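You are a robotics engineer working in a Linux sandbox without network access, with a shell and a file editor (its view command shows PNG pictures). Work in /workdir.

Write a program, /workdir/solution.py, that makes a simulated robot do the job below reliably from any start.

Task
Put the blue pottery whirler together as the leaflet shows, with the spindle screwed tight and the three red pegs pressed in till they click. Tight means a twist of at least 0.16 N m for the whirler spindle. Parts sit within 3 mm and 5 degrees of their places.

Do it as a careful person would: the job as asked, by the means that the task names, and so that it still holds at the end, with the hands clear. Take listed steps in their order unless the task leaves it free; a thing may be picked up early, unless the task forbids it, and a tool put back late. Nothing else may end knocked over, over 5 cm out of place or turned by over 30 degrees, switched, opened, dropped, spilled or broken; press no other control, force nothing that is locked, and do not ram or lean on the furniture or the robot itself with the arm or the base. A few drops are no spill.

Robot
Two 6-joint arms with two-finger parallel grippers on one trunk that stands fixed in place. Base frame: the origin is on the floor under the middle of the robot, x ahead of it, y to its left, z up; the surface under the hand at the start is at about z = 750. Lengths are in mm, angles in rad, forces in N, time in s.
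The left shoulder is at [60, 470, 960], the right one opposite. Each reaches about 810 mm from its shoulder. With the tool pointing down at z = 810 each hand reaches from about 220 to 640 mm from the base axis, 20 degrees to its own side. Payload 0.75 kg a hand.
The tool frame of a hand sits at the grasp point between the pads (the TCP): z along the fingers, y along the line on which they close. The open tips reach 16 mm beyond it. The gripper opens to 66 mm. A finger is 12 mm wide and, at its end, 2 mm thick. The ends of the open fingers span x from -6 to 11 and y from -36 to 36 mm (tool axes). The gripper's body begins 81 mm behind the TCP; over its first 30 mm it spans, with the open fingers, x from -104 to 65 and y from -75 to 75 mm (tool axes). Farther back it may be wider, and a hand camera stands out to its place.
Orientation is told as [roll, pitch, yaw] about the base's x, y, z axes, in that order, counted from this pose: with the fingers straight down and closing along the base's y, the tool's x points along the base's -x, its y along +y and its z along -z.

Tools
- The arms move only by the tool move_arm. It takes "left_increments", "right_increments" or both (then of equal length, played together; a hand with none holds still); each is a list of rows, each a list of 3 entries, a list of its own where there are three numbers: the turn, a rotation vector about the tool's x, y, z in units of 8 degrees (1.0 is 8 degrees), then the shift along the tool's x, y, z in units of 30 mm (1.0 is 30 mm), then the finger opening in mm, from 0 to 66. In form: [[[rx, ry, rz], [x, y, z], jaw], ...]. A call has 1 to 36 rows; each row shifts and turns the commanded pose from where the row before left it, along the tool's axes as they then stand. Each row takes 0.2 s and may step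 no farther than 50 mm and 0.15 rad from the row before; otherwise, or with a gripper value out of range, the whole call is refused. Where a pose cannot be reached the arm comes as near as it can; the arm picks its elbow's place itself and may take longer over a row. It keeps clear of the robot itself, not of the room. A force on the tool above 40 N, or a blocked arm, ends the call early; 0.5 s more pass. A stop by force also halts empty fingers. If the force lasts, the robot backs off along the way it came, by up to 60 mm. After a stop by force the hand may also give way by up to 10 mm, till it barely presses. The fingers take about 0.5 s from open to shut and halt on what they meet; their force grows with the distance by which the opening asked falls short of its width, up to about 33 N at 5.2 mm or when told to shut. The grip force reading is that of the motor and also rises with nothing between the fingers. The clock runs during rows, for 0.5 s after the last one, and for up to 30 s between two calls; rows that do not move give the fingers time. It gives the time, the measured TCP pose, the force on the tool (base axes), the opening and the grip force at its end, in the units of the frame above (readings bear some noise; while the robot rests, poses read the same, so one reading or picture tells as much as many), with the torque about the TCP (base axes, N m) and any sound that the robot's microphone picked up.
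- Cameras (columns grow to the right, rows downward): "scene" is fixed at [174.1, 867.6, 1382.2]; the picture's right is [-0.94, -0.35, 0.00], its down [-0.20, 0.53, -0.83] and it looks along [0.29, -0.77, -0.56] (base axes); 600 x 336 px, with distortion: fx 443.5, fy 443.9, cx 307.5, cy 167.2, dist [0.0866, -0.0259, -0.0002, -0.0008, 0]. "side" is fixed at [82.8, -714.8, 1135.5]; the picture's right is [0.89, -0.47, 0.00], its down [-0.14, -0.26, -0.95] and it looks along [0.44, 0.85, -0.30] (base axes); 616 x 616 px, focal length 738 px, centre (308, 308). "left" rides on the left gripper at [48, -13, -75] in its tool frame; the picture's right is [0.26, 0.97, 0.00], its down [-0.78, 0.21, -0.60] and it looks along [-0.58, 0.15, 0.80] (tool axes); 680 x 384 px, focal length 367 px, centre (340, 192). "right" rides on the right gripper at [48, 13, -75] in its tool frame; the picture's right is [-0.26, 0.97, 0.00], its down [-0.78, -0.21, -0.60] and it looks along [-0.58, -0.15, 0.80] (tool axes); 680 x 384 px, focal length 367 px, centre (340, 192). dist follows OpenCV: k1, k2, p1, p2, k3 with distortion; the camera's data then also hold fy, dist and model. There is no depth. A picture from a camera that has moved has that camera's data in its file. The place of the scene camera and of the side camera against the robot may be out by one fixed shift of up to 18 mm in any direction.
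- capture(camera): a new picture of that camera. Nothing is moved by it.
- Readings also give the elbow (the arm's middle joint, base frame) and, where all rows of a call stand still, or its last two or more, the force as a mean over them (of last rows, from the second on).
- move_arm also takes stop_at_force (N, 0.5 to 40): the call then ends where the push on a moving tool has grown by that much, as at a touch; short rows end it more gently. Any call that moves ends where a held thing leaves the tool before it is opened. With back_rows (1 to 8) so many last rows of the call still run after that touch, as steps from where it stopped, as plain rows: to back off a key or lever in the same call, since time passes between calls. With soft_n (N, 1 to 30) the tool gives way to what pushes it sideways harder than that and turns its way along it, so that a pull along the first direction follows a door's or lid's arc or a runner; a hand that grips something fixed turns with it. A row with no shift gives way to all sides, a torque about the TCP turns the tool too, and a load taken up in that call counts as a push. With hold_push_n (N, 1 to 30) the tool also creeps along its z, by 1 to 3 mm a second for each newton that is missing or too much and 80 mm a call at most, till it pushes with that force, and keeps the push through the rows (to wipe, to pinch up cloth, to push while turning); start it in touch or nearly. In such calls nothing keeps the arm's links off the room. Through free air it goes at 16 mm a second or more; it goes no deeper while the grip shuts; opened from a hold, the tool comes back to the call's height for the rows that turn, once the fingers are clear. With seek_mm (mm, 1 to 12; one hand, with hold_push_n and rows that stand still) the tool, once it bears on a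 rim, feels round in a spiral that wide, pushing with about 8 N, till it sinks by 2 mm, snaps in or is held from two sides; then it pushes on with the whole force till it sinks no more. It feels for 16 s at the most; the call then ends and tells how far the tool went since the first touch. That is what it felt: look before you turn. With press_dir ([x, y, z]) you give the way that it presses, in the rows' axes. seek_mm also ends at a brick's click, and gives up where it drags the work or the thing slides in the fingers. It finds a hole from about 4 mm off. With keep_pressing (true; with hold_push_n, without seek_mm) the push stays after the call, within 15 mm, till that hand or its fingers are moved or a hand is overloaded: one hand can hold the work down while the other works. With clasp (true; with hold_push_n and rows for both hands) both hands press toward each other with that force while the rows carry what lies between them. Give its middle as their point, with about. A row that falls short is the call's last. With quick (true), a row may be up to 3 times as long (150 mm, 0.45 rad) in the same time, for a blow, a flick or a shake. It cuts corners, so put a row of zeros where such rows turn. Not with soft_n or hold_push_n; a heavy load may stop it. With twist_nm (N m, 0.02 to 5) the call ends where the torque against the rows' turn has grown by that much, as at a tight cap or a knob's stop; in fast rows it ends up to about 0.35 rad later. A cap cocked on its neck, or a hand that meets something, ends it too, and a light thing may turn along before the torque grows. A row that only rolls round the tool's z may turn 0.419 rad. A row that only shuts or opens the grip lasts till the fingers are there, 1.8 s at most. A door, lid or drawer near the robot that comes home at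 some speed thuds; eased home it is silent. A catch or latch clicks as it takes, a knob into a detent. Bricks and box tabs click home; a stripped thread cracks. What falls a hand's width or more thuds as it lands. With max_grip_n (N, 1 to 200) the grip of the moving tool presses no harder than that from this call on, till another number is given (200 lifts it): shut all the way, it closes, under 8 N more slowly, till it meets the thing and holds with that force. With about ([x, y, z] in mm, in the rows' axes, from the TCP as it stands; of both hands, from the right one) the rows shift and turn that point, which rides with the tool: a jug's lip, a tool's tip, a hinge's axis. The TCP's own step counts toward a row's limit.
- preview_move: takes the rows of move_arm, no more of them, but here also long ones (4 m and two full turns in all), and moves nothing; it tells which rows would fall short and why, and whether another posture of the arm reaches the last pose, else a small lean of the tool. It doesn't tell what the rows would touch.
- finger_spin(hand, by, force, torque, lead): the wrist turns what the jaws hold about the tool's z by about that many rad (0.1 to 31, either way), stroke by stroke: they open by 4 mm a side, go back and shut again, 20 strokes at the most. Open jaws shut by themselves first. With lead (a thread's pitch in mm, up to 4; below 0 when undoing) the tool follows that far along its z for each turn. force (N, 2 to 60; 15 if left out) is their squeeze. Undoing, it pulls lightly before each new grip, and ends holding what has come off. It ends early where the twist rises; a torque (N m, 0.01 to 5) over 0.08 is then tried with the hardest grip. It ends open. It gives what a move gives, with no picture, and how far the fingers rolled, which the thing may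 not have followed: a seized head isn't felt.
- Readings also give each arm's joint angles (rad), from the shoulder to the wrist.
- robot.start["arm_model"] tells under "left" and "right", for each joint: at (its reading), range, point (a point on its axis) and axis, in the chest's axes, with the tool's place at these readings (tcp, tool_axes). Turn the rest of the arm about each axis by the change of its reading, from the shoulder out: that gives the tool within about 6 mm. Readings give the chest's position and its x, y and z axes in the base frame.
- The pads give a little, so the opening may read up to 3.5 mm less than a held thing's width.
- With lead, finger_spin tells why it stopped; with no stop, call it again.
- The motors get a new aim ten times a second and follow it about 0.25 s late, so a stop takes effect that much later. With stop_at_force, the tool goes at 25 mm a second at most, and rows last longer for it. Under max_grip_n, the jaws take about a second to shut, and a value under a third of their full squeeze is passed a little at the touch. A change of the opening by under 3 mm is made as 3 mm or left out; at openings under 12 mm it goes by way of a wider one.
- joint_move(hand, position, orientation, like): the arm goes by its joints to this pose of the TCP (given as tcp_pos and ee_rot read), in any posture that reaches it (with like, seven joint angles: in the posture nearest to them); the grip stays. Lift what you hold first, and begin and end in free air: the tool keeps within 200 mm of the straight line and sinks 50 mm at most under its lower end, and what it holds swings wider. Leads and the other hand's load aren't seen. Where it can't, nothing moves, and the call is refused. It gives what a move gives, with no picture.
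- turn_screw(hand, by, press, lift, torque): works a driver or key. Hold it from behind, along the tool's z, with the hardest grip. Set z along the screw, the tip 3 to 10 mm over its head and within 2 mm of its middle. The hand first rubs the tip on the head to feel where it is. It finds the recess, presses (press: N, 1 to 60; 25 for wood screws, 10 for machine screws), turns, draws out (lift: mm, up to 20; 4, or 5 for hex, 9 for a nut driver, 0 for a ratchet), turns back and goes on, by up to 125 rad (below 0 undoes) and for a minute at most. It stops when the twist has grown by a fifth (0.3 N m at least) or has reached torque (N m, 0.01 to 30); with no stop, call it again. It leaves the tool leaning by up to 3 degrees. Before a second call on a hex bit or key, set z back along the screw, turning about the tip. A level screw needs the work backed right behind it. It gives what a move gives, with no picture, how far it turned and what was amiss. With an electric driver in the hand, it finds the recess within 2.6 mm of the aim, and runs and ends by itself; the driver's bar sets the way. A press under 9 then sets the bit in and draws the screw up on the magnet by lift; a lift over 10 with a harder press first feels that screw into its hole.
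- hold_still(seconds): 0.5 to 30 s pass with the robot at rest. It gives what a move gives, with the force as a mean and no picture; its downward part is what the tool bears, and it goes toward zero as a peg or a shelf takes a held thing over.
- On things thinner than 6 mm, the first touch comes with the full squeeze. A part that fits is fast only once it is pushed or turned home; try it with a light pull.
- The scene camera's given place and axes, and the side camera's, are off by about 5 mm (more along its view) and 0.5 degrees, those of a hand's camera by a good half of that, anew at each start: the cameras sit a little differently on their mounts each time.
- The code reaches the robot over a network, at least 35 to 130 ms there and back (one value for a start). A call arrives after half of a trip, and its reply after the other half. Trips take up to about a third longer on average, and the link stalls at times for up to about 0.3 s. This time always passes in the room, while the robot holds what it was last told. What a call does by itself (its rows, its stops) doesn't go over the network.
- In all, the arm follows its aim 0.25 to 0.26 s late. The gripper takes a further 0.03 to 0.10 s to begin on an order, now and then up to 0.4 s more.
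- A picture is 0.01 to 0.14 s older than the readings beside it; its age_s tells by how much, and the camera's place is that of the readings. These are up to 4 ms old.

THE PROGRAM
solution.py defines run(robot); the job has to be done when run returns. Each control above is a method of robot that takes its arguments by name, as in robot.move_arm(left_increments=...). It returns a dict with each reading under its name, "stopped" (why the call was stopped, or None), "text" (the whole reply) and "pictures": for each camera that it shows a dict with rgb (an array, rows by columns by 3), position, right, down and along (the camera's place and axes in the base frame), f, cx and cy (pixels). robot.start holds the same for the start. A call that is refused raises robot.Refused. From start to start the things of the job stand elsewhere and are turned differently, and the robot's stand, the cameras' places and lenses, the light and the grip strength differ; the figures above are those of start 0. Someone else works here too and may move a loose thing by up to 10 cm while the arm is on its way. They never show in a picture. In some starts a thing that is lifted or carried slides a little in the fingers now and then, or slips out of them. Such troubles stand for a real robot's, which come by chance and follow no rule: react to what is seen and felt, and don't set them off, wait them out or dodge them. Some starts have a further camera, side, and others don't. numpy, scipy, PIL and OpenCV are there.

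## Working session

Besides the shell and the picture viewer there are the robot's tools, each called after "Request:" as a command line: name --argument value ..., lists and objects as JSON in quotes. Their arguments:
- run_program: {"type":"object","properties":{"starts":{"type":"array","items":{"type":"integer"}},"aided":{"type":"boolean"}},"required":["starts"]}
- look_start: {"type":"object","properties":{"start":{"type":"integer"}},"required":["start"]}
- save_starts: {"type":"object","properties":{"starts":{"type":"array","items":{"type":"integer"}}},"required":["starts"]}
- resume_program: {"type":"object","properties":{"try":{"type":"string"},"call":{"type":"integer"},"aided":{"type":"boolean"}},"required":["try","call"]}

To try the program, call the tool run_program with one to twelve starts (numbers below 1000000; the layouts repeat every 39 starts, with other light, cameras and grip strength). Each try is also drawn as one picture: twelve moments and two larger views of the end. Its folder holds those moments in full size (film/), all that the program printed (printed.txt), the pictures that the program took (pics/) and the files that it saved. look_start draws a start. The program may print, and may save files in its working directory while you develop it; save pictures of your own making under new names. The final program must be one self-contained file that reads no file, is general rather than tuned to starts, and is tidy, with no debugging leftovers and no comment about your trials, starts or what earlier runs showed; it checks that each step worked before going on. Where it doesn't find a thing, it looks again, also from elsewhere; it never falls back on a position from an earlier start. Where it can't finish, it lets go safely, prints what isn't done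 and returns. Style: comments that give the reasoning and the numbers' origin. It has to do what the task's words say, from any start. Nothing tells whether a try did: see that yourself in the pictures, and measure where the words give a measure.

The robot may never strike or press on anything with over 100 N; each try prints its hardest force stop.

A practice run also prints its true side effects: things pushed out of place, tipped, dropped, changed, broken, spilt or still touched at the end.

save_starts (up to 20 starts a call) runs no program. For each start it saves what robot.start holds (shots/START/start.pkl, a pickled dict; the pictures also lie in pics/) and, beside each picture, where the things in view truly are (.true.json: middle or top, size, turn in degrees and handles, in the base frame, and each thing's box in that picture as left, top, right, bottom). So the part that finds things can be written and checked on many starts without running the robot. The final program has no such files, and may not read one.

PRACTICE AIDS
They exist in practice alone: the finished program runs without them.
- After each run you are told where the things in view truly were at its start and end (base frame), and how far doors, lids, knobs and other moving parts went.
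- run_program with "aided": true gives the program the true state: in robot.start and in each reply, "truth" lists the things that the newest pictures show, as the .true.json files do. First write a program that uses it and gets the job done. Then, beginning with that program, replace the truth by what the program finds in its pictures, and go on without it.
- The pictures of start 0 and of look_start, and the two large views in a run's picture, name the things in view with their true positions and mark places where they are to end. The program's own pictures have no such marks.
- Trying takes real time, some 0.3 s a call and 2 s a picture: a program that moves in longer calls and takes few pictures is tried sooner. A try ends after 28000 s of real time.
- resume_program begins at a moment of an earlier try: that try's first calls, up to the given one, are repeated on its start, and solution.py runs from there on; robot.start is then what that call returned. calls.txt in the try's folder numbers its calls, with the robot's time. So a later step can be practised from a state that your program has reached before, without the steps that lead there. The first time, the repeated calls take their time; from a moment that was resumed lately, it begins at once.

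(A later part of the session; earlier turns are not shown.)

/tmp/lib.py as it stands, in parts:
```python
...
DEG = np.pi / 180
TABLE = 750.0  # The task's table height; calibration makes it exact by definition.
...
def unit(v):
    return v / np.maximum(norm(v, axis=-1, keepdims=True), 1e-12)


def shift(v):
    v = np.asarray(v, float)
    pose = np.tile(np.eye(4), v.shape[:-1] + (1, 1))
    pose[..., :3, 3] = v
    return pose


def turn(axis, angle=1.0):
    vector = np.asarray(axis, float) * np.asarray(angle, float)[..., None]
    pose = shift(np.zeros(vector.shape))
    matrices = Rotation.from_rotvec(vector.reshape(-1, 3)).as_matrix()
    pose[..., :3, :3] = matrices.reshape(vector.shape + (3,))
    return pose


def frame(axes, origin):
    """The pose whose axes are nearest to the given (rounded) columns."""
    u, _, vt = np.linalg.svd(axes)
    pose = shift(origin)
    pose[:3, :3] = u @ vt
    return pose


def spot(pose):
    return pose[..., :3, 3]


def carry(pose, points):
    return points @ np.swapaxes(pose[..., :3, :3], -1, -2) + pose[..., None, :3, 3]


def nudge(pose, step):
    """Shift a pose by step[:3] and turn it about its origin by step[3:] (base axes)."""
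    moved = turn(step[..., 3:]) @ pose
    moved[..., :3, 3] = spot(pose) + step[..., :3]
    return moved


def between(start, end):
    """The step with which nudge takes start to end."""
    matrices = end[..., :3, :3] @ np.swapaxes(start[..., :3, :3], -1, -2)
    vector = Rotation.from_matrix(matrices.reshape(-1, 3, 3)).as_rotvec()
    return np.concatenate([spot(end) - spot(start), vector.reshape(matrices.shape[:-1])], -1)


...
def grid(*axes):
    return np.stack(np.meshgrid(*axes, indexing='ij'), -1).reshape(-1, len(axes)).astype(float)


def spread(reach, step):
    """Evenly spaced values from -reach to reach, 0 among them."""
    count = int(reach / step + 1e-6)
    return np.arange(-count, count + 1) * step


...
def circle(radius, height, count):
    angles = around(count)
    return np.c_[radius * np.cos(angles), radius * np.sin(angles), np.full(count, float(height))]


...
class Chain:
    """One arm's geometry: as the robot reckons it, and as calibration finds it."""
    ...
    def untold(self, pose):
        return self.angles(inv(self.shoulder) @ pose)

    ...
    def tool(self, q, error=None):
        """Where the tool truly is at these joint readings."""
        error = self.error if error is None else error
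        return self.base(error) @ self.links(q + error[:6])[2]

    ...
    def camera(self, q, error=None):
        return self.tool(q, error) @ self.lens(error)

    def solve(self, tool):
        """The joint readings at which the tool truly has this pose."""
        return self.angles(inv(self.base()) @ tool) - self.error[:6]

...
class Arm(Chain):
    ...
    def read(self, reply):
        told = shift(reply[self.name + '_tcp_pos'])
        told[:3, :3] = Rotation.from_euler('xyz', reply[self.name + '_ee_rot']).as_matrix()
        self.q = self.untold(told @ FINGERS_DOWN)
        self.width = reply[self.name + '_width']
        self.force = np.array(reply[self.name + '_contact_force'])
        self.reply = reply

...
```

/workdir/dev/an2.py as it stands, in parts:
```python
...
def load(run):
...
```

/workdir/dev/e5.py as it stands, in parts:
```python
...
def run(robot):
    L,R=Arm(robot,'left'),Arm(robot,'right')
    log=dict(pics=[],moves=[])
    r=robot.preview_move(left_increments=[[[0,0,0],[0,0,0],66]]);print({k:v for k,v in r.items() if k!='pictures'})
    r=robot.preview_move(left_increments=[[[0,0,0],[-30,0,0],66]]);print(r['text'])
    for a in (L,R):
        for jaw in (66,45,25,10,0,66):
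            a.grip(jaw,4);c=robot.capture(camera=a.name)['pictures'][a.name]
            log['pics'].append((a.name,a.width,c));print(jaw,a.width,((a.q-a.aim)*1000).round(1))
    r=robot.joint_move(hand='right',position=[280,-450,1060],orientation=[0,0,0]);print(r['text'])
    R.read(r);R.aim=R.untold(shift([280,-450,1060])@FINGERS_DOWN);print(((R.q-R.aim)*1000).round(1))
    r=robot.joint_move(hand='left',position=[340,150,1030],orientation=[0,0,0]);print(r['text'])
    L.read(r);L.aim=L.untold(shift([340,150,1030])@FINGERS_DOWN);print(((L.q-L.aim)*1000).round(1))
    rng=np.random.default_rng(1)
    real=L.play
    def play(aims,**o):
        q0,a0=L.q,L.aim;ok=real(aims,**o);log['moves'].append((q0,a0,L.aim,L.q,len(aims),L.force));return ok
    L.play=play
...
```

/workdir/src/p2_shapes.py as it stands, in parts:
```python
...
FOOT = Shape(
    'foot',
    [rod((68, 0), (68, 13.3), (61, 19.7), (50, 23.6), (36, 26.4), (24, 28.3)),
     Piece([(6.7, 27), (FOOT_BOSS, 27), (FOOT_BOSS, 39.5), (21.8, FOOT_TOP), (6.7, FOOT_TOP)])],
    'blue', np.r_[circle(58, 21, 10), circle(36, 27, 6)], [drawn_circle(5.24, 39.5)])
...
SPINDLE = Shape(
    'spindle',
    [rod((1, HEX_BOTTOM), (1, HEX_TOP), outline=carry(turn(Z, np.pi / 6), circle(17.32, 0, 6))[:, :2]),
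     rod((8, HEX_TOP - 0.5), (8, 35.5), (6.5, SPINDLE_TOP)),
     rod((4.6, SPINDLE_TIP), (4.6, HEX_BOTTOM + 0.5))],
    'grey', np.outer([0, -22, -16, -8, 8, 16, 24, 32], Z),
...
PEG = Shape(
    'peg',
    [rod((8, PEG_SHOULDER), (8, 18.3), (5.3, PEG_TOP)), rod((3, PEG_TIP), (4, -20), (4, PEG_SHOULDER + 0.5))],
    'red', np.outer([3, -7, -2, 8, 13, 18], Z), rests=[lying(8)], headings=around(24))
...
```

View /tmp/a.png

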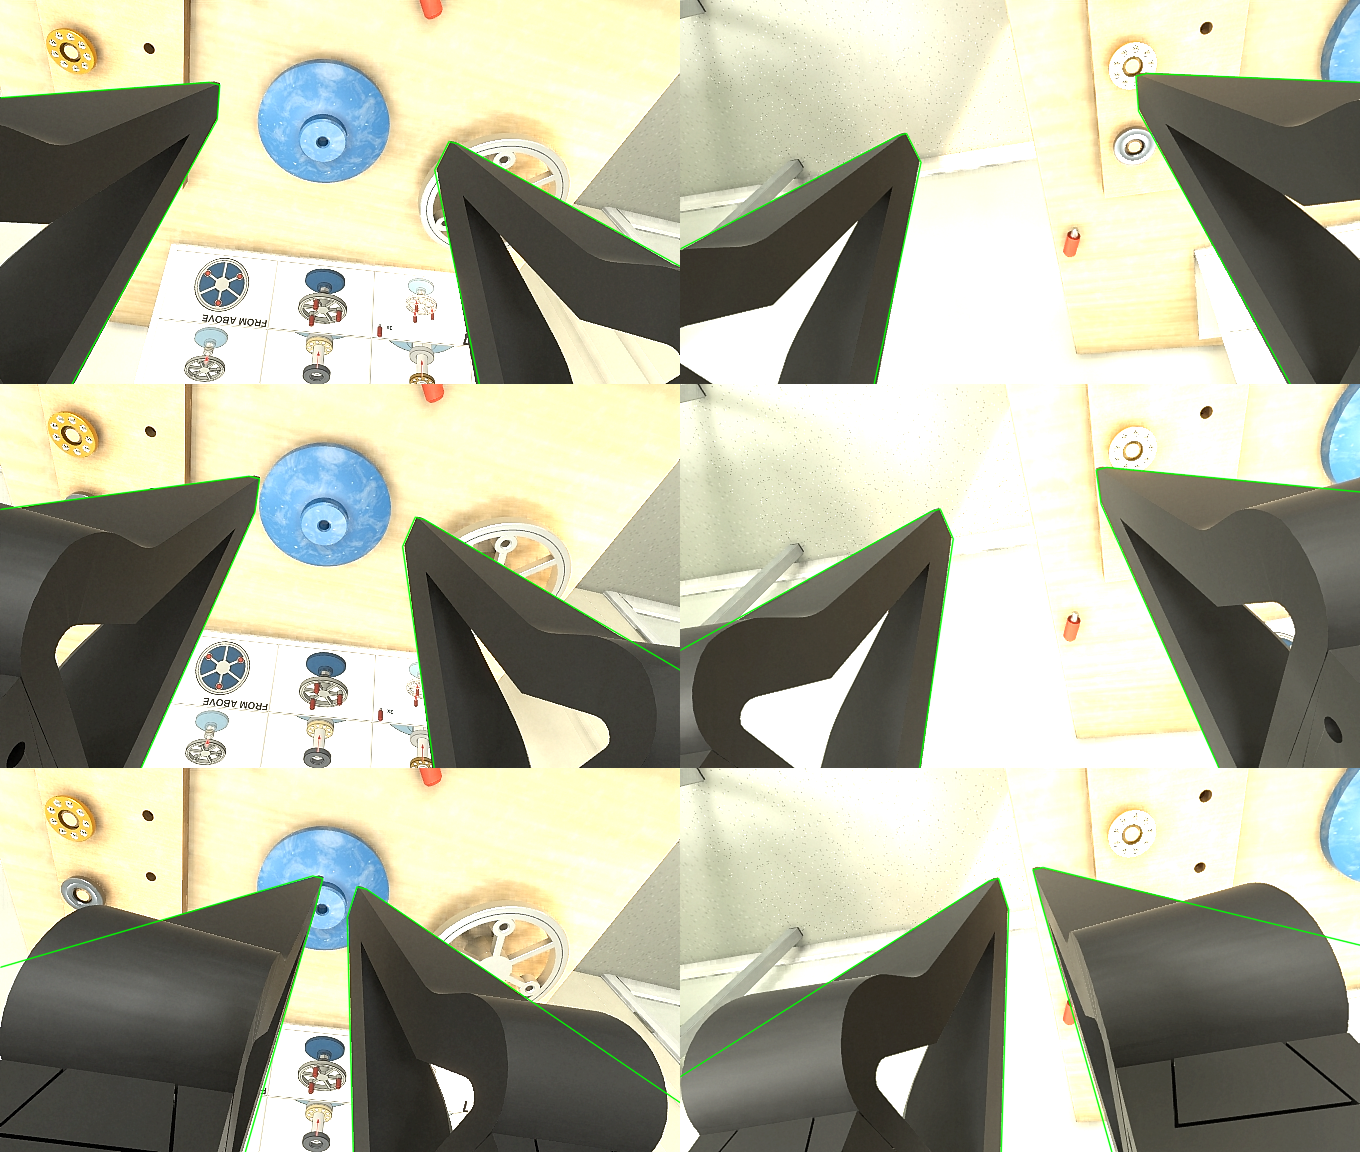

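```bash
cd /workdir
cat >> src/p2_shapes.py <<'E'
# A finger as its outline in the hand's camera gives it: corners as x, distance out
# from the jaw's face, z. It is a wedge whose middle lies 2.6 off the tool's axis,
# with a round lump at its root.
PAD_X, FINGERTIP = 2.6, 16.0
WEDGE = np.array([[PAD_X + side * x, out, z] for side in (-1, 1) for x, out, z in
                  ((5.1, 0, FINGERTIP), (5.1, 2.8, FINGERTIP), (28.5, 6.8, -62), (22, 34.3, -62))])
LUMP = np.array([[x, out, z] for out in (8, 34) for x, z in ((0, -48), (24, -45), (32, -53), (34, -66), (0, -66))])


def both_fingers(points, width):
    return np.array([(points + Y * width / 2) * [1, side, 1] for side in (-1, 1)])


class OpenFingers:
    """The open fingers as a model to fit: they show how the camera sits on its hand."""

    colour = None

    @staticmethod
    def seen(pose, eye):
        eye = carry(inv(pose), eye[None])
        points, along = [], []
        for corners in both_fingers(WEDGE, 66):
            rays = corners - eye
            outline = corners[cv2.convexHull(np.float32(rays[:, :2] / rays[:, 2:]), returnPoints=False)[:, 0]]
            for start, end in zip(outline, np.roll(outline, -1, 0)):
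                points += list(np.linspace(start, end, 2 + int(norm(end - start) ** 0.7 * 2.5))[1:-1])
                along += [unit(end - start)] * (len(points) - len(along))
        near_tip = np.array(points)[:, 2] > -30
        return np.array(points)[near_tip], np.array(along)[near_tip]


E
cat > src/p3_vision.py <<'E'
# -------------------------------------------------------------------- vision

class View:
    """A hand camera's picture, and where that camera stood."""

    def __init__(self, picture, arm):
        self.arm, self.width = arm, arm.width
        told = frame(np.c_[picture['right'], picture['down'], picture['along']], picture['position'])
        self.q = arm.untold(told @ inv(arm.mount))
        self.rgb = picture['rgb']
        self.focal, self.centre = picture['f'], np.array([picture['cx'], picture['cy']]) - 0.5
        self.size = np.array(self.rgb.shape[1::-1])
        self.place()

    def place(self):
        """Take up the arm's present calibration, and blank out the fingers."""
        self.camera, self.tool = self.arm.camera(self.q), self.arm.tool(self.q)
        self.eye = spot(self.camera)
        self.free, self.maps = np.ones(self.rgb.shape[:2], np.uint8), {}
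        for corners in (*both_fingers(WEDGE, self.width), *both_fingers(LUMP, self.width)):
            self.blank(carry(self.tool, corners))

    def blank(self, points):
        outline = cv2.convexHull(np.int32(np.clip(self.project(points), -5000, 5000)))
        cv2.fillConvexPoly(self.free, outline, 0)
        cv2.polylines(self.free, [outline], True, 0, 7)

    def project(self, points):
        local = (points - self.eye) @ self.camera[:3, :3]
        return local[..., :2] / np.maximum(local[..., 2:], 1) * self.focal + self.centre

    def look_up(self, image, pixels, outside=0):
        u, v = np.moveaxis(np.clip(pixels + 0.5, 2, self.size - 3).astype(int), -1, 0)
        return np.where((u > 2) & (v > 2) & (u < self.size[0] - 3) & (v < self.size[1] - 3), image[v, u], outside)

    def shows(self, points):
        return self.look_up(self.free, self.project(points)) > 0

    def tints(self):
        """Per pixel, log(red / blue) and log(red / green): these ignore brightness."""
        red, green, blue = np.log(cv2.blur(self.rgb, (3, 3)).astype(np.float32) + 8).transpose(2, 0, 1)
        return red - blue, red - green

    def wood(self):
        """The tints of the table, which fills most of the middle of the work area."""
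        points = grid(np.arange(280, 620, 8), np.arange(-220, 340, 8), [TABLE])
        pixels = self.project(points[self.shows(points)])
        return [np.median(self.look_up(tint, pixels)) for tint in self.tints()]

    def colour(self, name):
        """How well each pixel has a colour (0 to 1), judged against the table's wood."""
        if name not in self.maps:
            warmth, redness = (tint - wood for tint, wood in zip(self.tints(), self.arm.wood))
            margin = {'blue': -0.7 - warmth, 'red': redness - 0.4,
                      'grey': np.minimum(-0.15 - warmth, warmth + 1.0),
                      'brass': np.minimum(warmth - 0.25, 0.4 - redness)}[name]
            self.maps[name] = np.where(self.free, np.clip(0.5 + margin * 6, 0, 1), 0.3).astype(np.float32)
        return self.maps[name]

    def edge_maps(self, slack):
        """For eight directions, how clear an edge runs that way within slack pixels."""
        if 0 not in self.maps:
            smooth = cv2.GaussianBlur(self.rgb.astype(np.float32), (0, 0), 0.8)
            dx, dy = cv2.Sobel(smooth, -1, 1, 0, scale=1 / 8), cv2.Sobel(smooth, -1, 0, 1, scale=1 / 8)
            xx, xy, yy = (dx * dx).sum(2), (dx * dy).sum(2), (dy * dy).sum(2)
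            across = [s * s * xx - 2 * s * c * xy + c * c * yy for c, s, _ in np.float32(circle(1, 0, 16)[:8])]
            # Wood grain and noise stay under 3 grey levels a pixel; 15 is a sure edge.
            strength = np.clip((np.sqrt(xx + yy) - 3) / 12, 0, 1) * self.free
            self.maps[0] = np.uint8([255 * strength * np.clip(a / (xx + yy + 1), 0, 1) ** 4 for a in across])
        if slack not in self.maps:
            wide, narrow = (cv2.getStructuringElement(cv2.MORPH_ELLIPSE, (2 * r + 1,) * 2) for r in (slack, slack // 2))
            maps = np.array([cv2.dilate(m, wide) // 2 + cv2.dilate(m, narrow) // 2 for m in self.maps[0]])
            maps[:, self.free == 0] = maps[:, [0, -1]] = maps[:, :, [0, -1]] = 70  # Unseen: neither for nor against.
            self.maps[slack] = maps
        return self.maps[slack]

    def rate(self, shape, poses, offsets, slack):
        """Scores (0 to 1) for each pose at each offset; edges may be slack mm off."""
        middle = offsets.mean(0)
        pixels = self.focal * slack / norm(spot(poses[0]) + middle - self.eye)
        maps = self.edge_maps(int(np.clip(round(pixels), 1, 12)))
        axes = self.camera[:3, :3]
        moves = np.float32(offsets @ axes)[:, None]

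        def indices(points):
            local = np.float32((points - self.eye) @ axes) + moves
            scale = self.focal / np.maximum(local[..., 2], 1)
            return [np.clip(local[..., k] * scale + np.float32(self.centre[k] + 0.5), 0, self.size[k] - 1).astype(int)
                    for k in (1, 0)]

        scores = []
        for pose in poses:
            points, along = shape.seen(pose, self.eye - middle)
            some = np.unique(np.int32(np.arange(80) * 0.618034 % 1 * len(points)))
            points, along = carry(pose, points[some]), along[some] @ pose[:3, :3].T
            du, dv = (self.project(points + middle + along) - self.project(points + middle)).T
            ways = np.round(np.arctan2(dv, du) * 8 / np.pi).astype(int) % 8
            score = maps[(ways, *indices(points))].mean(1) / 255
            if shape.colour:
                score = 0.7 * score + 0.3 * self.colour(shape.colour)[tuple(indices(carry(pose, shape.marks)))].mean(1)
            scores.append(score)
        return np.array(scores)

    def edges(self, points, along, reach):
        """Look reach pixels to both sides of model edges for the picture's edge.

        Gives the normals in the picture, how far along them the edge lies, its
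        contrast, and whether the place can be seen at all.
        """
        pixels = self.project(points)
        tangents = unit(self.project(points + 0.2 * along) - pixels)
        normals = np.c_[-tangents[:, 1], tangents[:, 0]]
        steps = spread(reach + 1.5, 0.5)
        where = (pixels[:, None, None] + steps[:, None, None] * normals[:, None, None]
                 + spread(1.5, 1.5)[:, None] * tangents[:, None, None])
        samples = cv2.remap(self.rgb, np.float32(where.reshape(len(points), -1, 2)), None, cv2.INTER_LINEAR,
                            borderMode=cv2.BORDER_REPLICATE)
        profile = samples.reshape(where.shape[:3] + (3,)).mean(2)
        slope = norm(profile[:, 4:] - profile[:, :-4], axis=2)
        before, here, after, steps = slope[:, :-2], slope[:, 1:-1], slope[:, 2:], steps[3:-3]
        peaks = here * (here >= before) * (here > after)
        best = np.arange(len(points)), (peaks * np.exp(-0.8 * (steps / reach) ** 2)).argmax(1)
        bend = np.minimum(before[best] - 2 * here[best] + after[best], -1e-6)
        offsets = steps[best[1]] + np.clip(0.25 * (before[best] - after[best]) / bend, -0.5, 0.5)
        clear = self.look_up(self.free, pixels) * self.look_up(self.free, pixels + offsets[:, None] * normals)
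        return normals, offsets, peaks[best] * clear, clear > 0


def doubt(sizes, axes=np.eye(4)):
    """The information matrix of a pose known to these sizes (mm, degrees) along axes."""
    rotation = np.kron(np.eye(2), axes[:3, :3])
    return rotation @ np.diag((np.array(sizes, float) * ([1] * 3 + [DEG] * 3)) ** -2.0) @ rotation.T


class Fit:
    """A model drawn onto the edges in some views, starting from a guess.

    match is the share of its visible edges that the pictures confirm, visible the
    share that is in view, and knowledge the information that the edges gave.
    """

    def __init__(self, shape, guess, views, prior, slack=3.0):
        self.shape, self.pose = shape, guess
        widest = np.clip(slack * views[-1].focal / norm(spot(guess) - views[-1].eye), 3, 14)
        for reach in np.r_[np.geomspace(widest, 2, 5), 1.5]:
            rows, offsets, contrast, clear = (np.concatenate(column) for column in
                                              zip(*[self.compare(view, reach) for view in views]))
            step, drift = np.zeros(6), between(guess, self.pose)
            for _ in range(6):
                # Faint edges count less, and far ones are likely something else's.
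                weights = np.clip((contrast - 7) / 14, 0, 1) / (1 + ((offsets - rows @ step) * 4 / reach) ** 2)
                self.knowledge = rows.T @ (rows * weights[:, None])
                step = np.linalg.solve(self.knowledge + prior, rows.T @ (weights * offsets) - prior @ drift)
            self.pose = nudge(self.pose, step)
        self.visible = clear.mean()
        self.match = ((contrast > 10) & (np.abs(offsets - rows @ step) < 1)).sum() / (clear.sum() + 3)
        self.tint = 1.0
        if shape.colour:
            marks = carry(self.pose, shape.marks)
            tints = [view.look_up(view.colour(shape.colour), view.project(marks))[view.shows(marks)] for view in views]
            self.tint = (np.concatenate(tints).sum() + 0.25) / (sum(map(len, tints)) + 0.5)

    def compare(self, view, reach):
        points, along = self.shape.seen(self.pose, view.eye)
        points = carry(self.pose, points)
        normals, offsets, contrast, clear = view.edges(points, along @ self.pose[:3, :3].T, reach)
        # How each point's picture moves along its normal as the model shifts and turns.
        local = (points - view.eye) @ view.camera[:3, :3]
        inward = -(normals * local[:, :2]).sum(1) / local[:, 2]
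        pull = np.c_[normals, inward] * view.focal / local[:, 2:] @ view.camera[:3, :3].T
        return np.c_[pull, np.cross(points - spot(self.pose), pull)], offsets, contrast, clear


def best_poses(view, shape, poses, offsets, slack, count=3):
    """The best-rated poses that lie clearly apart, as (score, pose)."""
    scores = view.rate(shape, poses, offsets, slack)
    found = []
    for _ in range(min(count, len(offsets))):
        which, where = np.unravel_index(scores.argmax(), scores.shape)
        found.append((scores[which, where], shift(offsets[where]) @ poses[which]))
        scores[np.ix_(norm(poses[:, :3, :3] - poses[which, :3, :3], axis=(1, 2)) < 0.6,
                      norm(offsets - offsets[where], axis=1) < 4 * slack)] = 0
    return found


def scan(view, shape, places, height, step):
    """Guesses (score, pose) for a part resting at this height near any of the places."""
    poses = (shift(Z * height) @ turn(Z, shape.headings)[:, None] @ shape.rests).reshape(-1, 4, 4)
    places = np.c_[places[:, :2], np.zeros(len(places))]
    middles = places + spot(poses[0]) + Z * (shape.high[2] if len(shape.rests) == 1 and shape is not PEG else 0)
    keep = view.shows(middles) & (norm(middles - view.eye, axis=1) < 560)
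    if shape in (PEG, SPINDLE, FOOT):  # Their middles have their colour, which spares most of the search.
        near = cv2.dilate(view.colour(shape.colour), np.ones((7, 7) if shape is not FOOT else (25, 25)))
        keep &= view.look_up(near, view.project(middles)) > 0.6
    places, found = places[keep], []
    # Which edges show depends on the direction of sight, so the search goes by tiles.
    tiles = np.unique(places // 110, axis=0, return_inverse=True)[1].ravel()
    for tile in np.unique(tiles):
        found += best_poses(view, shape, poses, places[tiles == tile], 0.7 * step)
    return sorted(found, key=lambda guess: -guess[0])


E
cat > dev/tv.py <<'E'
# offline helpers: load library, posed views of run 004
import glob,pickle,time,json,sys
exec(''.join(open(f).read() for f in sorted(glob.glob('/workdir/src/p?_*.py'))))
np.set_printoptions(precision=2,suppress=True,linewidth=220)
class Fake(Chain):
    width=66.
    def __init__(s,n): Chain.__init__(s,n);s.name=n
def draw(view,items,scale=1):
    im=view.rgb[...,::-1].copy();im[view.free==0]=im[view.free==0]//2+[60,0,0]
    im=cv2.resize(im,None,fx=scale,fy=scale,interpolation=cv2.INTER_CUBIC)
    for shape,pose,txt in items:
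        uv=(view.project(carry(pose,shape.seen(pose,view.eye)[0]))+.5)*scale-.5
        for u in np.clip(uv,-99,9999): cv2.circle(im,(int(u[0]*4),int(u[1]*4)),2,(0,255,0),-1,cv2.LINE_AA,2)
        c=np.clip(uv.mean(0),-99,9999);cv2.putText(im,txt,(int(c[0])-20,int(c[1])-15),0,0.45,(255,0,255),1)
    return im
def sheet(ims,cols,out='/tmp/a.png',scale=1):
    ims=list(ims)
    while len(ims)%cols: ims.append(ims[0]*0)
    cv2.imwrite(out,cv2.resize(np.vstack([np.hstack(ims[i:i+cols]) for i in range(0,len(ims),cols)]),None,fx=scale,fy=scale,interpolation=cv2.INTER_AREA))
E
cat > /tmp/t.py <<'E'
exec(open('/workdir/dev/tv.py').read())
ims=[]
for i in range(39):
    s=pickle.load(open(f'shots/{i}/start.pkl','rb'))
    for h in ('left','right'):
        t=time.time()
        a=Fake(h);v=View(s['pictures'][h],a);v.free[:]=1
        sc,g=best_poses(v,OpenFingers,v.tool[None],grid(*[spread(10,2)]*3),1.5,1)[0]
        f=Fit(OpenFingers,g,[v],doubt([5,5,5,.3,.3,.3]),2)
        a.error[6:12]=between(a.mount,inv(f.pose)@v.camera);v.place();a.wood=v.wood()
        out=f"{i} {h[0]} sc {sc:.2f} m {f.match:.2f} {a.error[6:9]} {a.error[9:12]/DEG} wood {np.array(a.wood)}"
        G=scan(v,FOOT,grid(np.arange(200,720,6),np.arange(-400,550,6)),TABLE,6);it=[]
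        if G:
            f=Fit(FOOT,G[0][1],[v],doubt([30,30,30,5,5,.1]),8);it=[(FOOT,f.pose,'')]
            out+=f" foot {G[0][0]:.2f} m {f.match:.2f} v {f.visible:.2f} t {f.tint:.2f} {spot(f.pose)}"
        print(out,round(time.time()-t,1))
        if i in(1,4,7,13,8,15):
            im=draw(v,it);c=np.dstack([v.colour('blue'),v.colour('grey'),v.colour('red')])+v.colour('brass')[...,None]*[0,.5,1]
            ims+=[im,np.uint8(np.clip(c,0,1)*255)]
sheet(ims,4,scale=.62)
E
OMP_NUM_THREADS=1 python3 /tmp/t.py
```

```text
0 l sc 0.97 m 0.91 [ 1.98  1.25 -3.72] [-0.   -0.27 -0.18] wood [0.35 0.11] foot 0.92 m 0.92 v 1.00 t 0.95 [461.22 125.28 748.88] 0.3
0 r sc 0.96 m 0.92 [ 0.04 -0.8  -4.83] [-0.03 -0.43  0.15] wood [0.38 0.11] foot 0.34 m 0.35 v 0.29 t 0.17 [496.42  76.5  718.99] 0.3
1 l sc 0.97 m 0.89 [-0.3  -2.3  -0.67] [-0.07 -0.16 -0.04] wood [0.42 0.13] foot 0.72 m 0.67 v 0.69 t 0.85 [504.07 -35.39 761.44] 0.4
1 r sc 0.97 m 0.86 [2.13 2.37 0.56] [-0.18 -0.43  0.27] wood [0.55 0.23] foot 0.26 m 0.43 v 0.58 t 0.03 [ 666.97 -131.17  747.65] 0.2
2 l sc 0.97 m 0.89 [ 2.11  0.44 -3.17] [-0.14 -0.13  0.01] wood [0.36 0.12] foot 0.89 m 0.83 v 1.00 t 0.98 [461.9   98.57 750.25] 0.2
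2 r sc 0.98 m 0.88 [ 7.02  1.65 -3.44] [-0.   -0.05 -0.1 ] wood [0.37 0.13] foot 0.43 m 0.36 v 0.29 t 0.95 [498.08 135.86 723.6 ] 0.2
3 l sc 0.91 m 0.87 [-0.34  2.52  0.95] [-0.07 -0.3  -0.23] wood [0.33 0.08] foot 0.85 m 0.67 v 0.90 t 0.97 [458.66  55.39 735.76] 0.2
3 r sc 0.93 m 0.88 [-1.34 -0.42  3.41] [-0.02 -0.23  0.05] wood [0.3  0.08] foot 0.35 m 0.28 v 0.35 t 0.05 [459.42  -6.81 752.19] 0.2
4 l sc 0.94 m 0.85 [0.92 0.56 0.98] [-0.   -0.18 -0.06] wood [0.27 0.09] foot 0.49 m 0.38 v 0.79 t 0.98 [462.88 118.23 746.65] 0.3
4 r sc 0.94 m 0.88 [0.65 1.01 1.97] [-0.04 -0.23  0.19] wood [0.3  0.09] foot 0.60 m 0.88 v 0.46 t 0.97 [468.75 109.82 743.11] 0.3
5 l sc 0.98 m 0.87 [ 0.62 -1.52 -1.89] [-0.15 -0.27  0.12] wood [0.24 0.07] foot 0.90 m 0.72 v 0.88 t 0.97 [430.97  79.31 739.12] 0.3
5 r sc 0.98 m 0.88 [ 3.87  3.41 -2.43] [ 0.04 -0.03 -0.11] wood [0.28 0.09] foot 0.33 m 0.42 v 0.66 t 0.03 [ 706.38 -164.09  757.12] 0.2
6 l sc 0.89 m 0.89 [-4.64  0.6   2.86] [-0.06 -0.73 -0.19] wood [0.45 0.16] foot 0.84 m 0.58 v 0.89 t 0.94 [447.8   53.58 748.25] 0.3
6 r sc 0.97 m 0.87 [-1.82  0.39 -0.01] [-0.06 -0.64  0.18] wood [0.39 0.13] 0.1
7 l sc 0.97 m 0.84 [1.62 0.37 1.32] [-0.08 -0.17  0.02] wood [0.4  0.12] foot 0.91 m 0.84 v 0.96 t 0.97 [477.93 123.26 754.41] 0.3
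7 r sc 0.95 m 0.87 [-0.9  -1.31  0.43] [ 0.2  -0.34  0.01] wood [0.55 0.19] foot 0.35 m 0.29 v 0.22 t 0.72 [441.27 120.23 736.41] 0.3
8 l sc 0.96 m 0.85 [-1.01 -2.7  -2.02] [ 0.01 -0.75 -0.06] wood [0.4  0.13] foot 0.84 m 0.86 v 0.85 t 0.94 [514.88  46.19 753.83] 0.3
8 r sc 0.96 m 0.86 [ 4.12 -1.29  0.23] [ 0.15 -0.2  -0.18] wood [0.44 0.17] foot 0.31 m 0.36 v 0.29 t 0.23 [509.84  26.02 740.44] 0.3
9 l sc 0.97 m 0.84 [ 1.86 -2.07  2.65] [ 0.08 -0.21  0.  ] wood [0.31 0.09] foot 0.86 m 0.80 v 1.00 t 0.92 [436.45  32.96 753.36] 0.4
9 r sc 0.93 m 0.89 [-3.    0.26  3.82] [-0.02 -0.39  0.12] wood [0.41 0.13] 0.2
10 l sc 0.96 m 0.89 [ 1.12  0.2  -6.73] [ 0.06 -0.52 -0.27] wood [0.35 0.11] foot 0.73 m 0.83 v 0.65 t 0.89 [458.58 105.43 750.61] 0.3
10 r sc 0.97 m 0.89 [ 0.61 -0.08 -1.57] [-0.03 -0.17 -0.14] wood [0.37 0.13] foot 0.37 m 0.22 v 0.31 t 0.58 [404.97  86.2  748.44] 0.3
11 l sc 0.96 m 0.87 [-0.03  2.31 -3.06] [-0.11 -0.53 -0.1 ] wood [0.4  0.12] foot 0.95 m 0.87 v 1.00 t 0.98 [465.93 102.72 752.15] 0.3
11 r sc 0.98 m 0.93 [-0.43 -0.42 -3.95] [-0.   -0.27  0.05] wood [0.41 0.13] foot 0.35 m 0.27 v 0.46 t 0.41 [389.16  82.42 756.42] 0.3
12 l sc 0.97 m 0.86 [ 1.6  -1.65  2.65] [-0.02 -0.13  0.08] wood [0.29 0.08] foot 0.95 m 0.82 v 1.00 t 0.97 [459.42 111.59 749.28] 0.3
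12 r sc 0.98 m 0.89 [ 2.2   2.53 -2.41] [ 0.06 -0.45  0.07] wood [0.31 0.1 ] 0.2
13 l sc 0.94 m 0.80 [-2.74 -4.08 -1.  ] [ 0.04 -0.46 -0.2 ] wood [0.62 0.27] foot 0.62 m 0.89 v 0.59 t 0.90 [476.02 134.52 746.89] 0.3
13 r sc 0.99 m 0.89 [ 0.4   1.82 -3.23] [-0.06 -0.57  0.22] wood [0.41 0.12] foot 0.31 m 0.37 v 0.56 t 0.44 [418.11  78.87 752.6 ] 0.3
14 l sc 0.98 m 0.89 [ 1.92 -4.12 -5.07] [ 0.13 -0.15 -0.25] wood [0.45 0.16] foot 0.86 m 0.73 v 0.86 t 0.98 [476.55  99.93 744.65] 0.3
14 r sc 0.97 m 0.90 [0.43 1.97 1.74] [ 0.1  -0.14  0.04] wood [0.37 0.12] foot 0.26 m 0.36 v 0.67 t 0.29 [393.3  123.39 728.76] 0.3
15 l sc 0.97 m 0.91 [ 0.99  0.17 -2.85] [-0.31 -0.    0.16] wood [0.32 0.11] foot 0.86 m 0.70 v 0.87 t 0.98 [430.53  81.64 733.93] 0.3
15 r sc 0.92 m 0.85 [ 0.9   1.16 -0.62] [-0.03 -0.5   0.13] wood [0.31 0.1 ] foot 0.61 m 0.82 v 0.64 t 0.97 [438.69  46.55 739.63] 0.3
16 l sc 0.95 m 0.90 [ 1.78  2.6  -1.87] [-0.13 -0.11 -0.03] wood [0.42 0.15] foot 0.93 m 0.83 v 1.00 t 0.97 [478.81 126.26 756.74] 0.3
16 r sc 0.95 m 0.87 [ 3.29  2.63 -1.44] [ 0.12 -0.34 -0.13] wood [0.42 0.15] foot 0.59 m 0.84 v 0.48 t 0.96 [488.8  111.34 752.75] 0.3
17 l sc 0.94 m 0.84 [-0.49  1.15  3.4 ] [-0.16 -0.47 -0.02] wood [0.27 0.08] foot 0.82 m 0.83 v 1.00 t 0.96 [440.03 111.64 743.54] 0.3
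17 r sc 0.97 m 0.92 [0.77 4.09 0.19] [ 0.04 -0.24  0.06] wood [0.35 0.12] foot 0.57 m 0.95 v 0.33 t 0.95 [454.54 113.88 741.18] 0.3
18 l sc 0.96 m 0.89 [ 1.25 -2.2  -2.61] [-0.09 -0.23  0.17] wood [0.34 0.09] foot 0.93 m 0.60 v 0.99 t 0.98 [461.24 108.   744.07] 0.3
18 r sc 0.95 m 0.91 [-3.06 -0.51  0.5 ] [ 0.1  -0.69 -0.05] wood [0.4  0.12] 0.1
19 l sc 0.96 m 0.87 [ 0.96 -4.2   1.4 ] [ 0.04 -0.25  0.  ] wood [0.37 0.11] foot 0.51 m 0.52 v 0.77 t 0.96 [470.64 121.06 759.57] 0.3
19 r sc 0.97 m 0.90 [ 1.86 -2.2  -1.61] [ 0.01 -0.13  0.07] wood [0.37 0.11] foot 0.26 m 0.36 v 0.56 t 0.21 [387.67  87.38 745.24] 0.3
20 l sc 0.97 m 0.88 [-0.12 -1.53  0.46] [-0.2  -0.25  0.05] wood [0.3  0.08] foot 0.85 m 0.76 v 0.86 t 0.98 [475.24  94.42 743.57] 0.3
20 r sc 0.97 m 0.91 [0.04 0.24 1.02] [-0.09 -0.27  0.26] wood [0.3  0.07] foot 0.31 m 0.41 v 0.69 t 0.20 [688.95 -74.87 757.64] 0.2
21 l sc 0.95 m 0.85 [-2.76  0.15  2.78] [-0.06 -0.43 -0.07] wood [0.27 0.06] foot 0.92 m 0.87 v 1.00 t 0.94 [465.06  41.88 748.73] 0.3
21 r sc 0.95 m 0.88 [-0.89  0.9  -1.35] [ 0.06 -0.65  0.05] wood [0.25 0.04] 0.1
22 l sc 0.96 m 0.87 [-0.58 -1.53  0.41] [-0.04 -0.33  0.07] wood [0.3  0.09] foot 0.89 m 0.68 v 0.90 t 0.96 [482.69 116.18 748.  ] 0.2
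22 r sc 0.97 m 0.91 [0.07 0.53 1.55] [ 0.09 -0.2   0.07] wood [0.28 0.05] foot 0.35 m 0.48 v 0.24 t 0.70 [451.06 103.23 748.26] 0.2
23 l sc 0.94 m 0.77 [-4.61 -0.7   2.05] [-0.05 -0.79 -0.27] wood [0.34 0.12] foot 0.93 m 0.85 v 1.00 t 0.96 [462.03 124.57 749.03] 0.2
23 r sc 0.97 m 0.86 [ 1.66 -1.69 -2.69] [ 0.1  -0.34 -0.04] wood [0.34 0.1 ] foot 0.54 m 0.91 v 0.29 t 0.95 [458.26 113.27 744.79] 0.2
24 l sc 0.97 m 0.84 [ 2.25 -0.28 -0.72] [-0.05 -0.21  0.02] wood [0.35 0.09] foot 0.94 m 0.82 v 1.00 t 0.97 [464.93 132.72 747.4 ] 0.3
24 r sc 0.98 m 0.91 [ 0.08  0.55 -3.  ] [ 0.09 -0.23 -0.03] wood [0.36 0.09] foot 0.35 m 0.31 v 0.32 t 0.07 [429.94  34.07 748.92] 0.2
25 l sc 0.91 m 0.85 [0.99 2.34 1.26] [-0.04 -0.37 -0.17] wood [0.35 0.13] foot 0.92 m 0.84 v 1.00 t 0.95 [454.97 114.9  746.23] 0.2
25 r sc 0.95 m 0.90 [-0.01 -1.29  0.38] [ 0.11 -0.59  0.05] wood [0.36 0.11] foot 0.34 m 0.48 v 0.28 t 0.05 [454.55  40.62 764.68] 0.2
26 l sc 0.94 m 0.88 [ 2.64 -0.86  0.1 ] [ 0.1  -0.07 -0.14] wood [0.28 0.1 ] foot 0.83 m 0.81 v 0.93 t 0.92 [426.15 -22.67 748.62] 0.3
26 r sc 0.98 m 0.89 [1.83 2.18 0.16] [ 0.19 -0.3  -0.14] wood [0.28 0.09] foot 0.36 m 0.36 v 0.44 t 0.15 [416.7  -99.68 749.66] 0.2
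27 l sc 0.93 m 0.87 [-3.08  1.76  7.52] [-0.21 -0.29  0.04] wood [0.4  0.12] foot 0.85 m 0.80 v 1.00 t 0.98 [452.14 227.46 743.9 ] 0.2
27 r sc 0.92 m 0.91 [-1.03  1.46  1.  ] [-0.01 -0.24  0.14] wood [0.16 0.02] foot 0.28 m 0.39 v 0.23 t 0.06 [460.04 155.06 735.54] 0.2
28 l sc 0.97 m 0.89 [ 2.84 -0.44 -5.95] [-0.05 -0.36  0.  ] wood [0.35 0.11] foot 0.94 m 0.86 v 1.00 t 0.96 [424.94  76.33 754.67] 0.3
28 r sc 0.97 m 0.90 [1.83 2.8  0.8 ] [ 0.08 -0.17  0.  ] wood [0.4  0.13] 0.1
29 l sc 0.97 m 0.88 [2.61 0.1  0.04] [-0.06 -0.18 -0.1 ] wood [0.52 0.21] foot 0.87 m 0.88 v 1.00 t 0.97 [453.54  87.17 741.5 ] 0.3
29 r sc 0.97 m 0.89 [ 3.29  1.53 -5.64] [ 0.13 -0.61  0.  ] wood [0.41 0.16] 0.1
30 l sc 0.95 m 0.80 [-3.61 -1.36  0.08] [ 0.01 -0.6  -0.21] wood [0.42 0.16] foot 0.95 m 0.84 v 1.00 t 0.93 [415.29  63.35 751.97] 0.3
30 r sc 0.98 m 0.87 [ 5.32  4.21 -4.03] [-0.04 -0.17  0.02] wood [0.39 0.14] foot 0.18 m 0.25 v 0.50 t 0.03 [411.64 -39.17 757.76] 0.2
31 l sc 0.97 m 0.86 [ 2.16 -2.1  -0.79] [ 0.02 -0.18  0.18] wood [0.37 0.14] foot 0.84 m 0.84 v 1.00 t 0.96 [455.56 126.38 743.29] 0.2
31 r sc 0.97 m 0.87 [0.05 0.59 2.16] [-0.03 -0.19  0.14] wood [0.38 0.14] foot 0.44 m 0.43 v 0.22 t 0.95 [464.34 107.11 745.71] 0.2
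32 l sc 0.97 m 0.89 [ 2.91 -2.64 -6.79] [ 0.09 -0.49 -0.25] wood [0.49 0.14] foot 0.65 m 0.68 v 0.89 t 0.83 [481.93   8.18 740.34] 0.2
32 r sc 0.94 m 0.90 [ 1.17  0.71 -4.04] [ 0.02 -0.13 -0.04] wood [0.41 0.12] foot 0.34 m 0.47 v 0.71 t 0.15 [ 718.3  -178.49  751.42] 0.2
33 l sc 0.95 m 0.90 [ 1.44 -2.11 -2.86] [ 0.08 -0.27  0.22] wood [0.41 0.15] foot 0.81 m 0.86 v 0.92 t 0.96 [437.93 104.91 746.24] 0.2
33 r sc 0.89 m 0.88 [-2.9  -0.33  6.08] [ 0.07 -0.47  0.08] wood [0.5  0.17] foot 0.36 m 0.35 v 0.29 t 0.05 [453.99  36.74 742.17] 0.2
34 l sc 0.96 m 0.85 [ 3.62 -0.07 -0.09] [-0.05 -0.15  0.04] wood [0.32 0.08] foot 0.91 m 0.81 v 1.00 t 0.97 [451.03 167.4  747.04] 0.2
34 r sc 0.98 m 0.88 [ 4.08 -0.19 -1.01] [ 0.05 -0.38  0.08] wood [0.42 0.16] foot 0.45 m 0.43 v 0.17 t 0.94 [461.84 187.62 752.83] 0.2
35 l sc 0.95 m 0.88 [ 0.01 -0.63 -2.09] [-0.07 -0.4   0.09] wood [0.43 0.13] foot 0.80 m 0.85 v 0.81 t 0.93 [452.47  90.06 751.03] 0.2
35 r sc 0.93 m 0.86 [ 1.09 -1.48  2.77] [-0.09 -0.21  0.26] wood [0.45 0.16] foot 0.34 m 0.21 v 0.27 t 0.58 [541.27  81.3  720.87] 0.2
36 l sc 0.97 m 0.88 [ 2.9   0.38 -3.44] [-0.04 -0.25  0.04] wood [0.34 0.11] foot 0.92 m 0.79 v 1.00 t 0.96 [458.67 240.54 748.83] 0.2
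36 r sc 0.96 m 0.88 [-3.32 -1.77  3.13] [-0.08 -0.55  0.22] wood [0.26 0.07] foot 0.30 m 0.34 v 0.26 t 0.06 [427.72 149.12 737.71] 0.3
37 l sc 0.95 m 0.86 [-2.47  2.1   5.02] [-0.19 -0.34 -0.01] wood [0.29 0.07] foot 0.94 m 0.83 v 1.00 t 0.97 [477.63 121.1  755.66] 0.3
37 r sc 0.98 m 0.87 [-1.9  -0.05  0.64] [ 0.   -0.62  0.08] wood [0.4  0.13] foot 0.56 m 0.92 v 0.31 t 0.94 [450.66 114.18 744.36] 0.2
38 l sc 0.95 m 0.90 [-1.34  1.81 -1.4 ] [-0.2  -0.32  0.13] wood [0.33 0.1 ] foot 0.74 m 0.66 v 0.69 t 0.89 [457.89 -23.54 750.13] 0.2
38 r sc 0.97 m 0.87 [ 4.53 -0.32 -3.82] [ 0.15 -0.21 -0.17] wood [0.34 0.12] foot 0.28 m 0.21 v 0.52 t 0.03 [495.37 -99.33 746.76] 0.2
```

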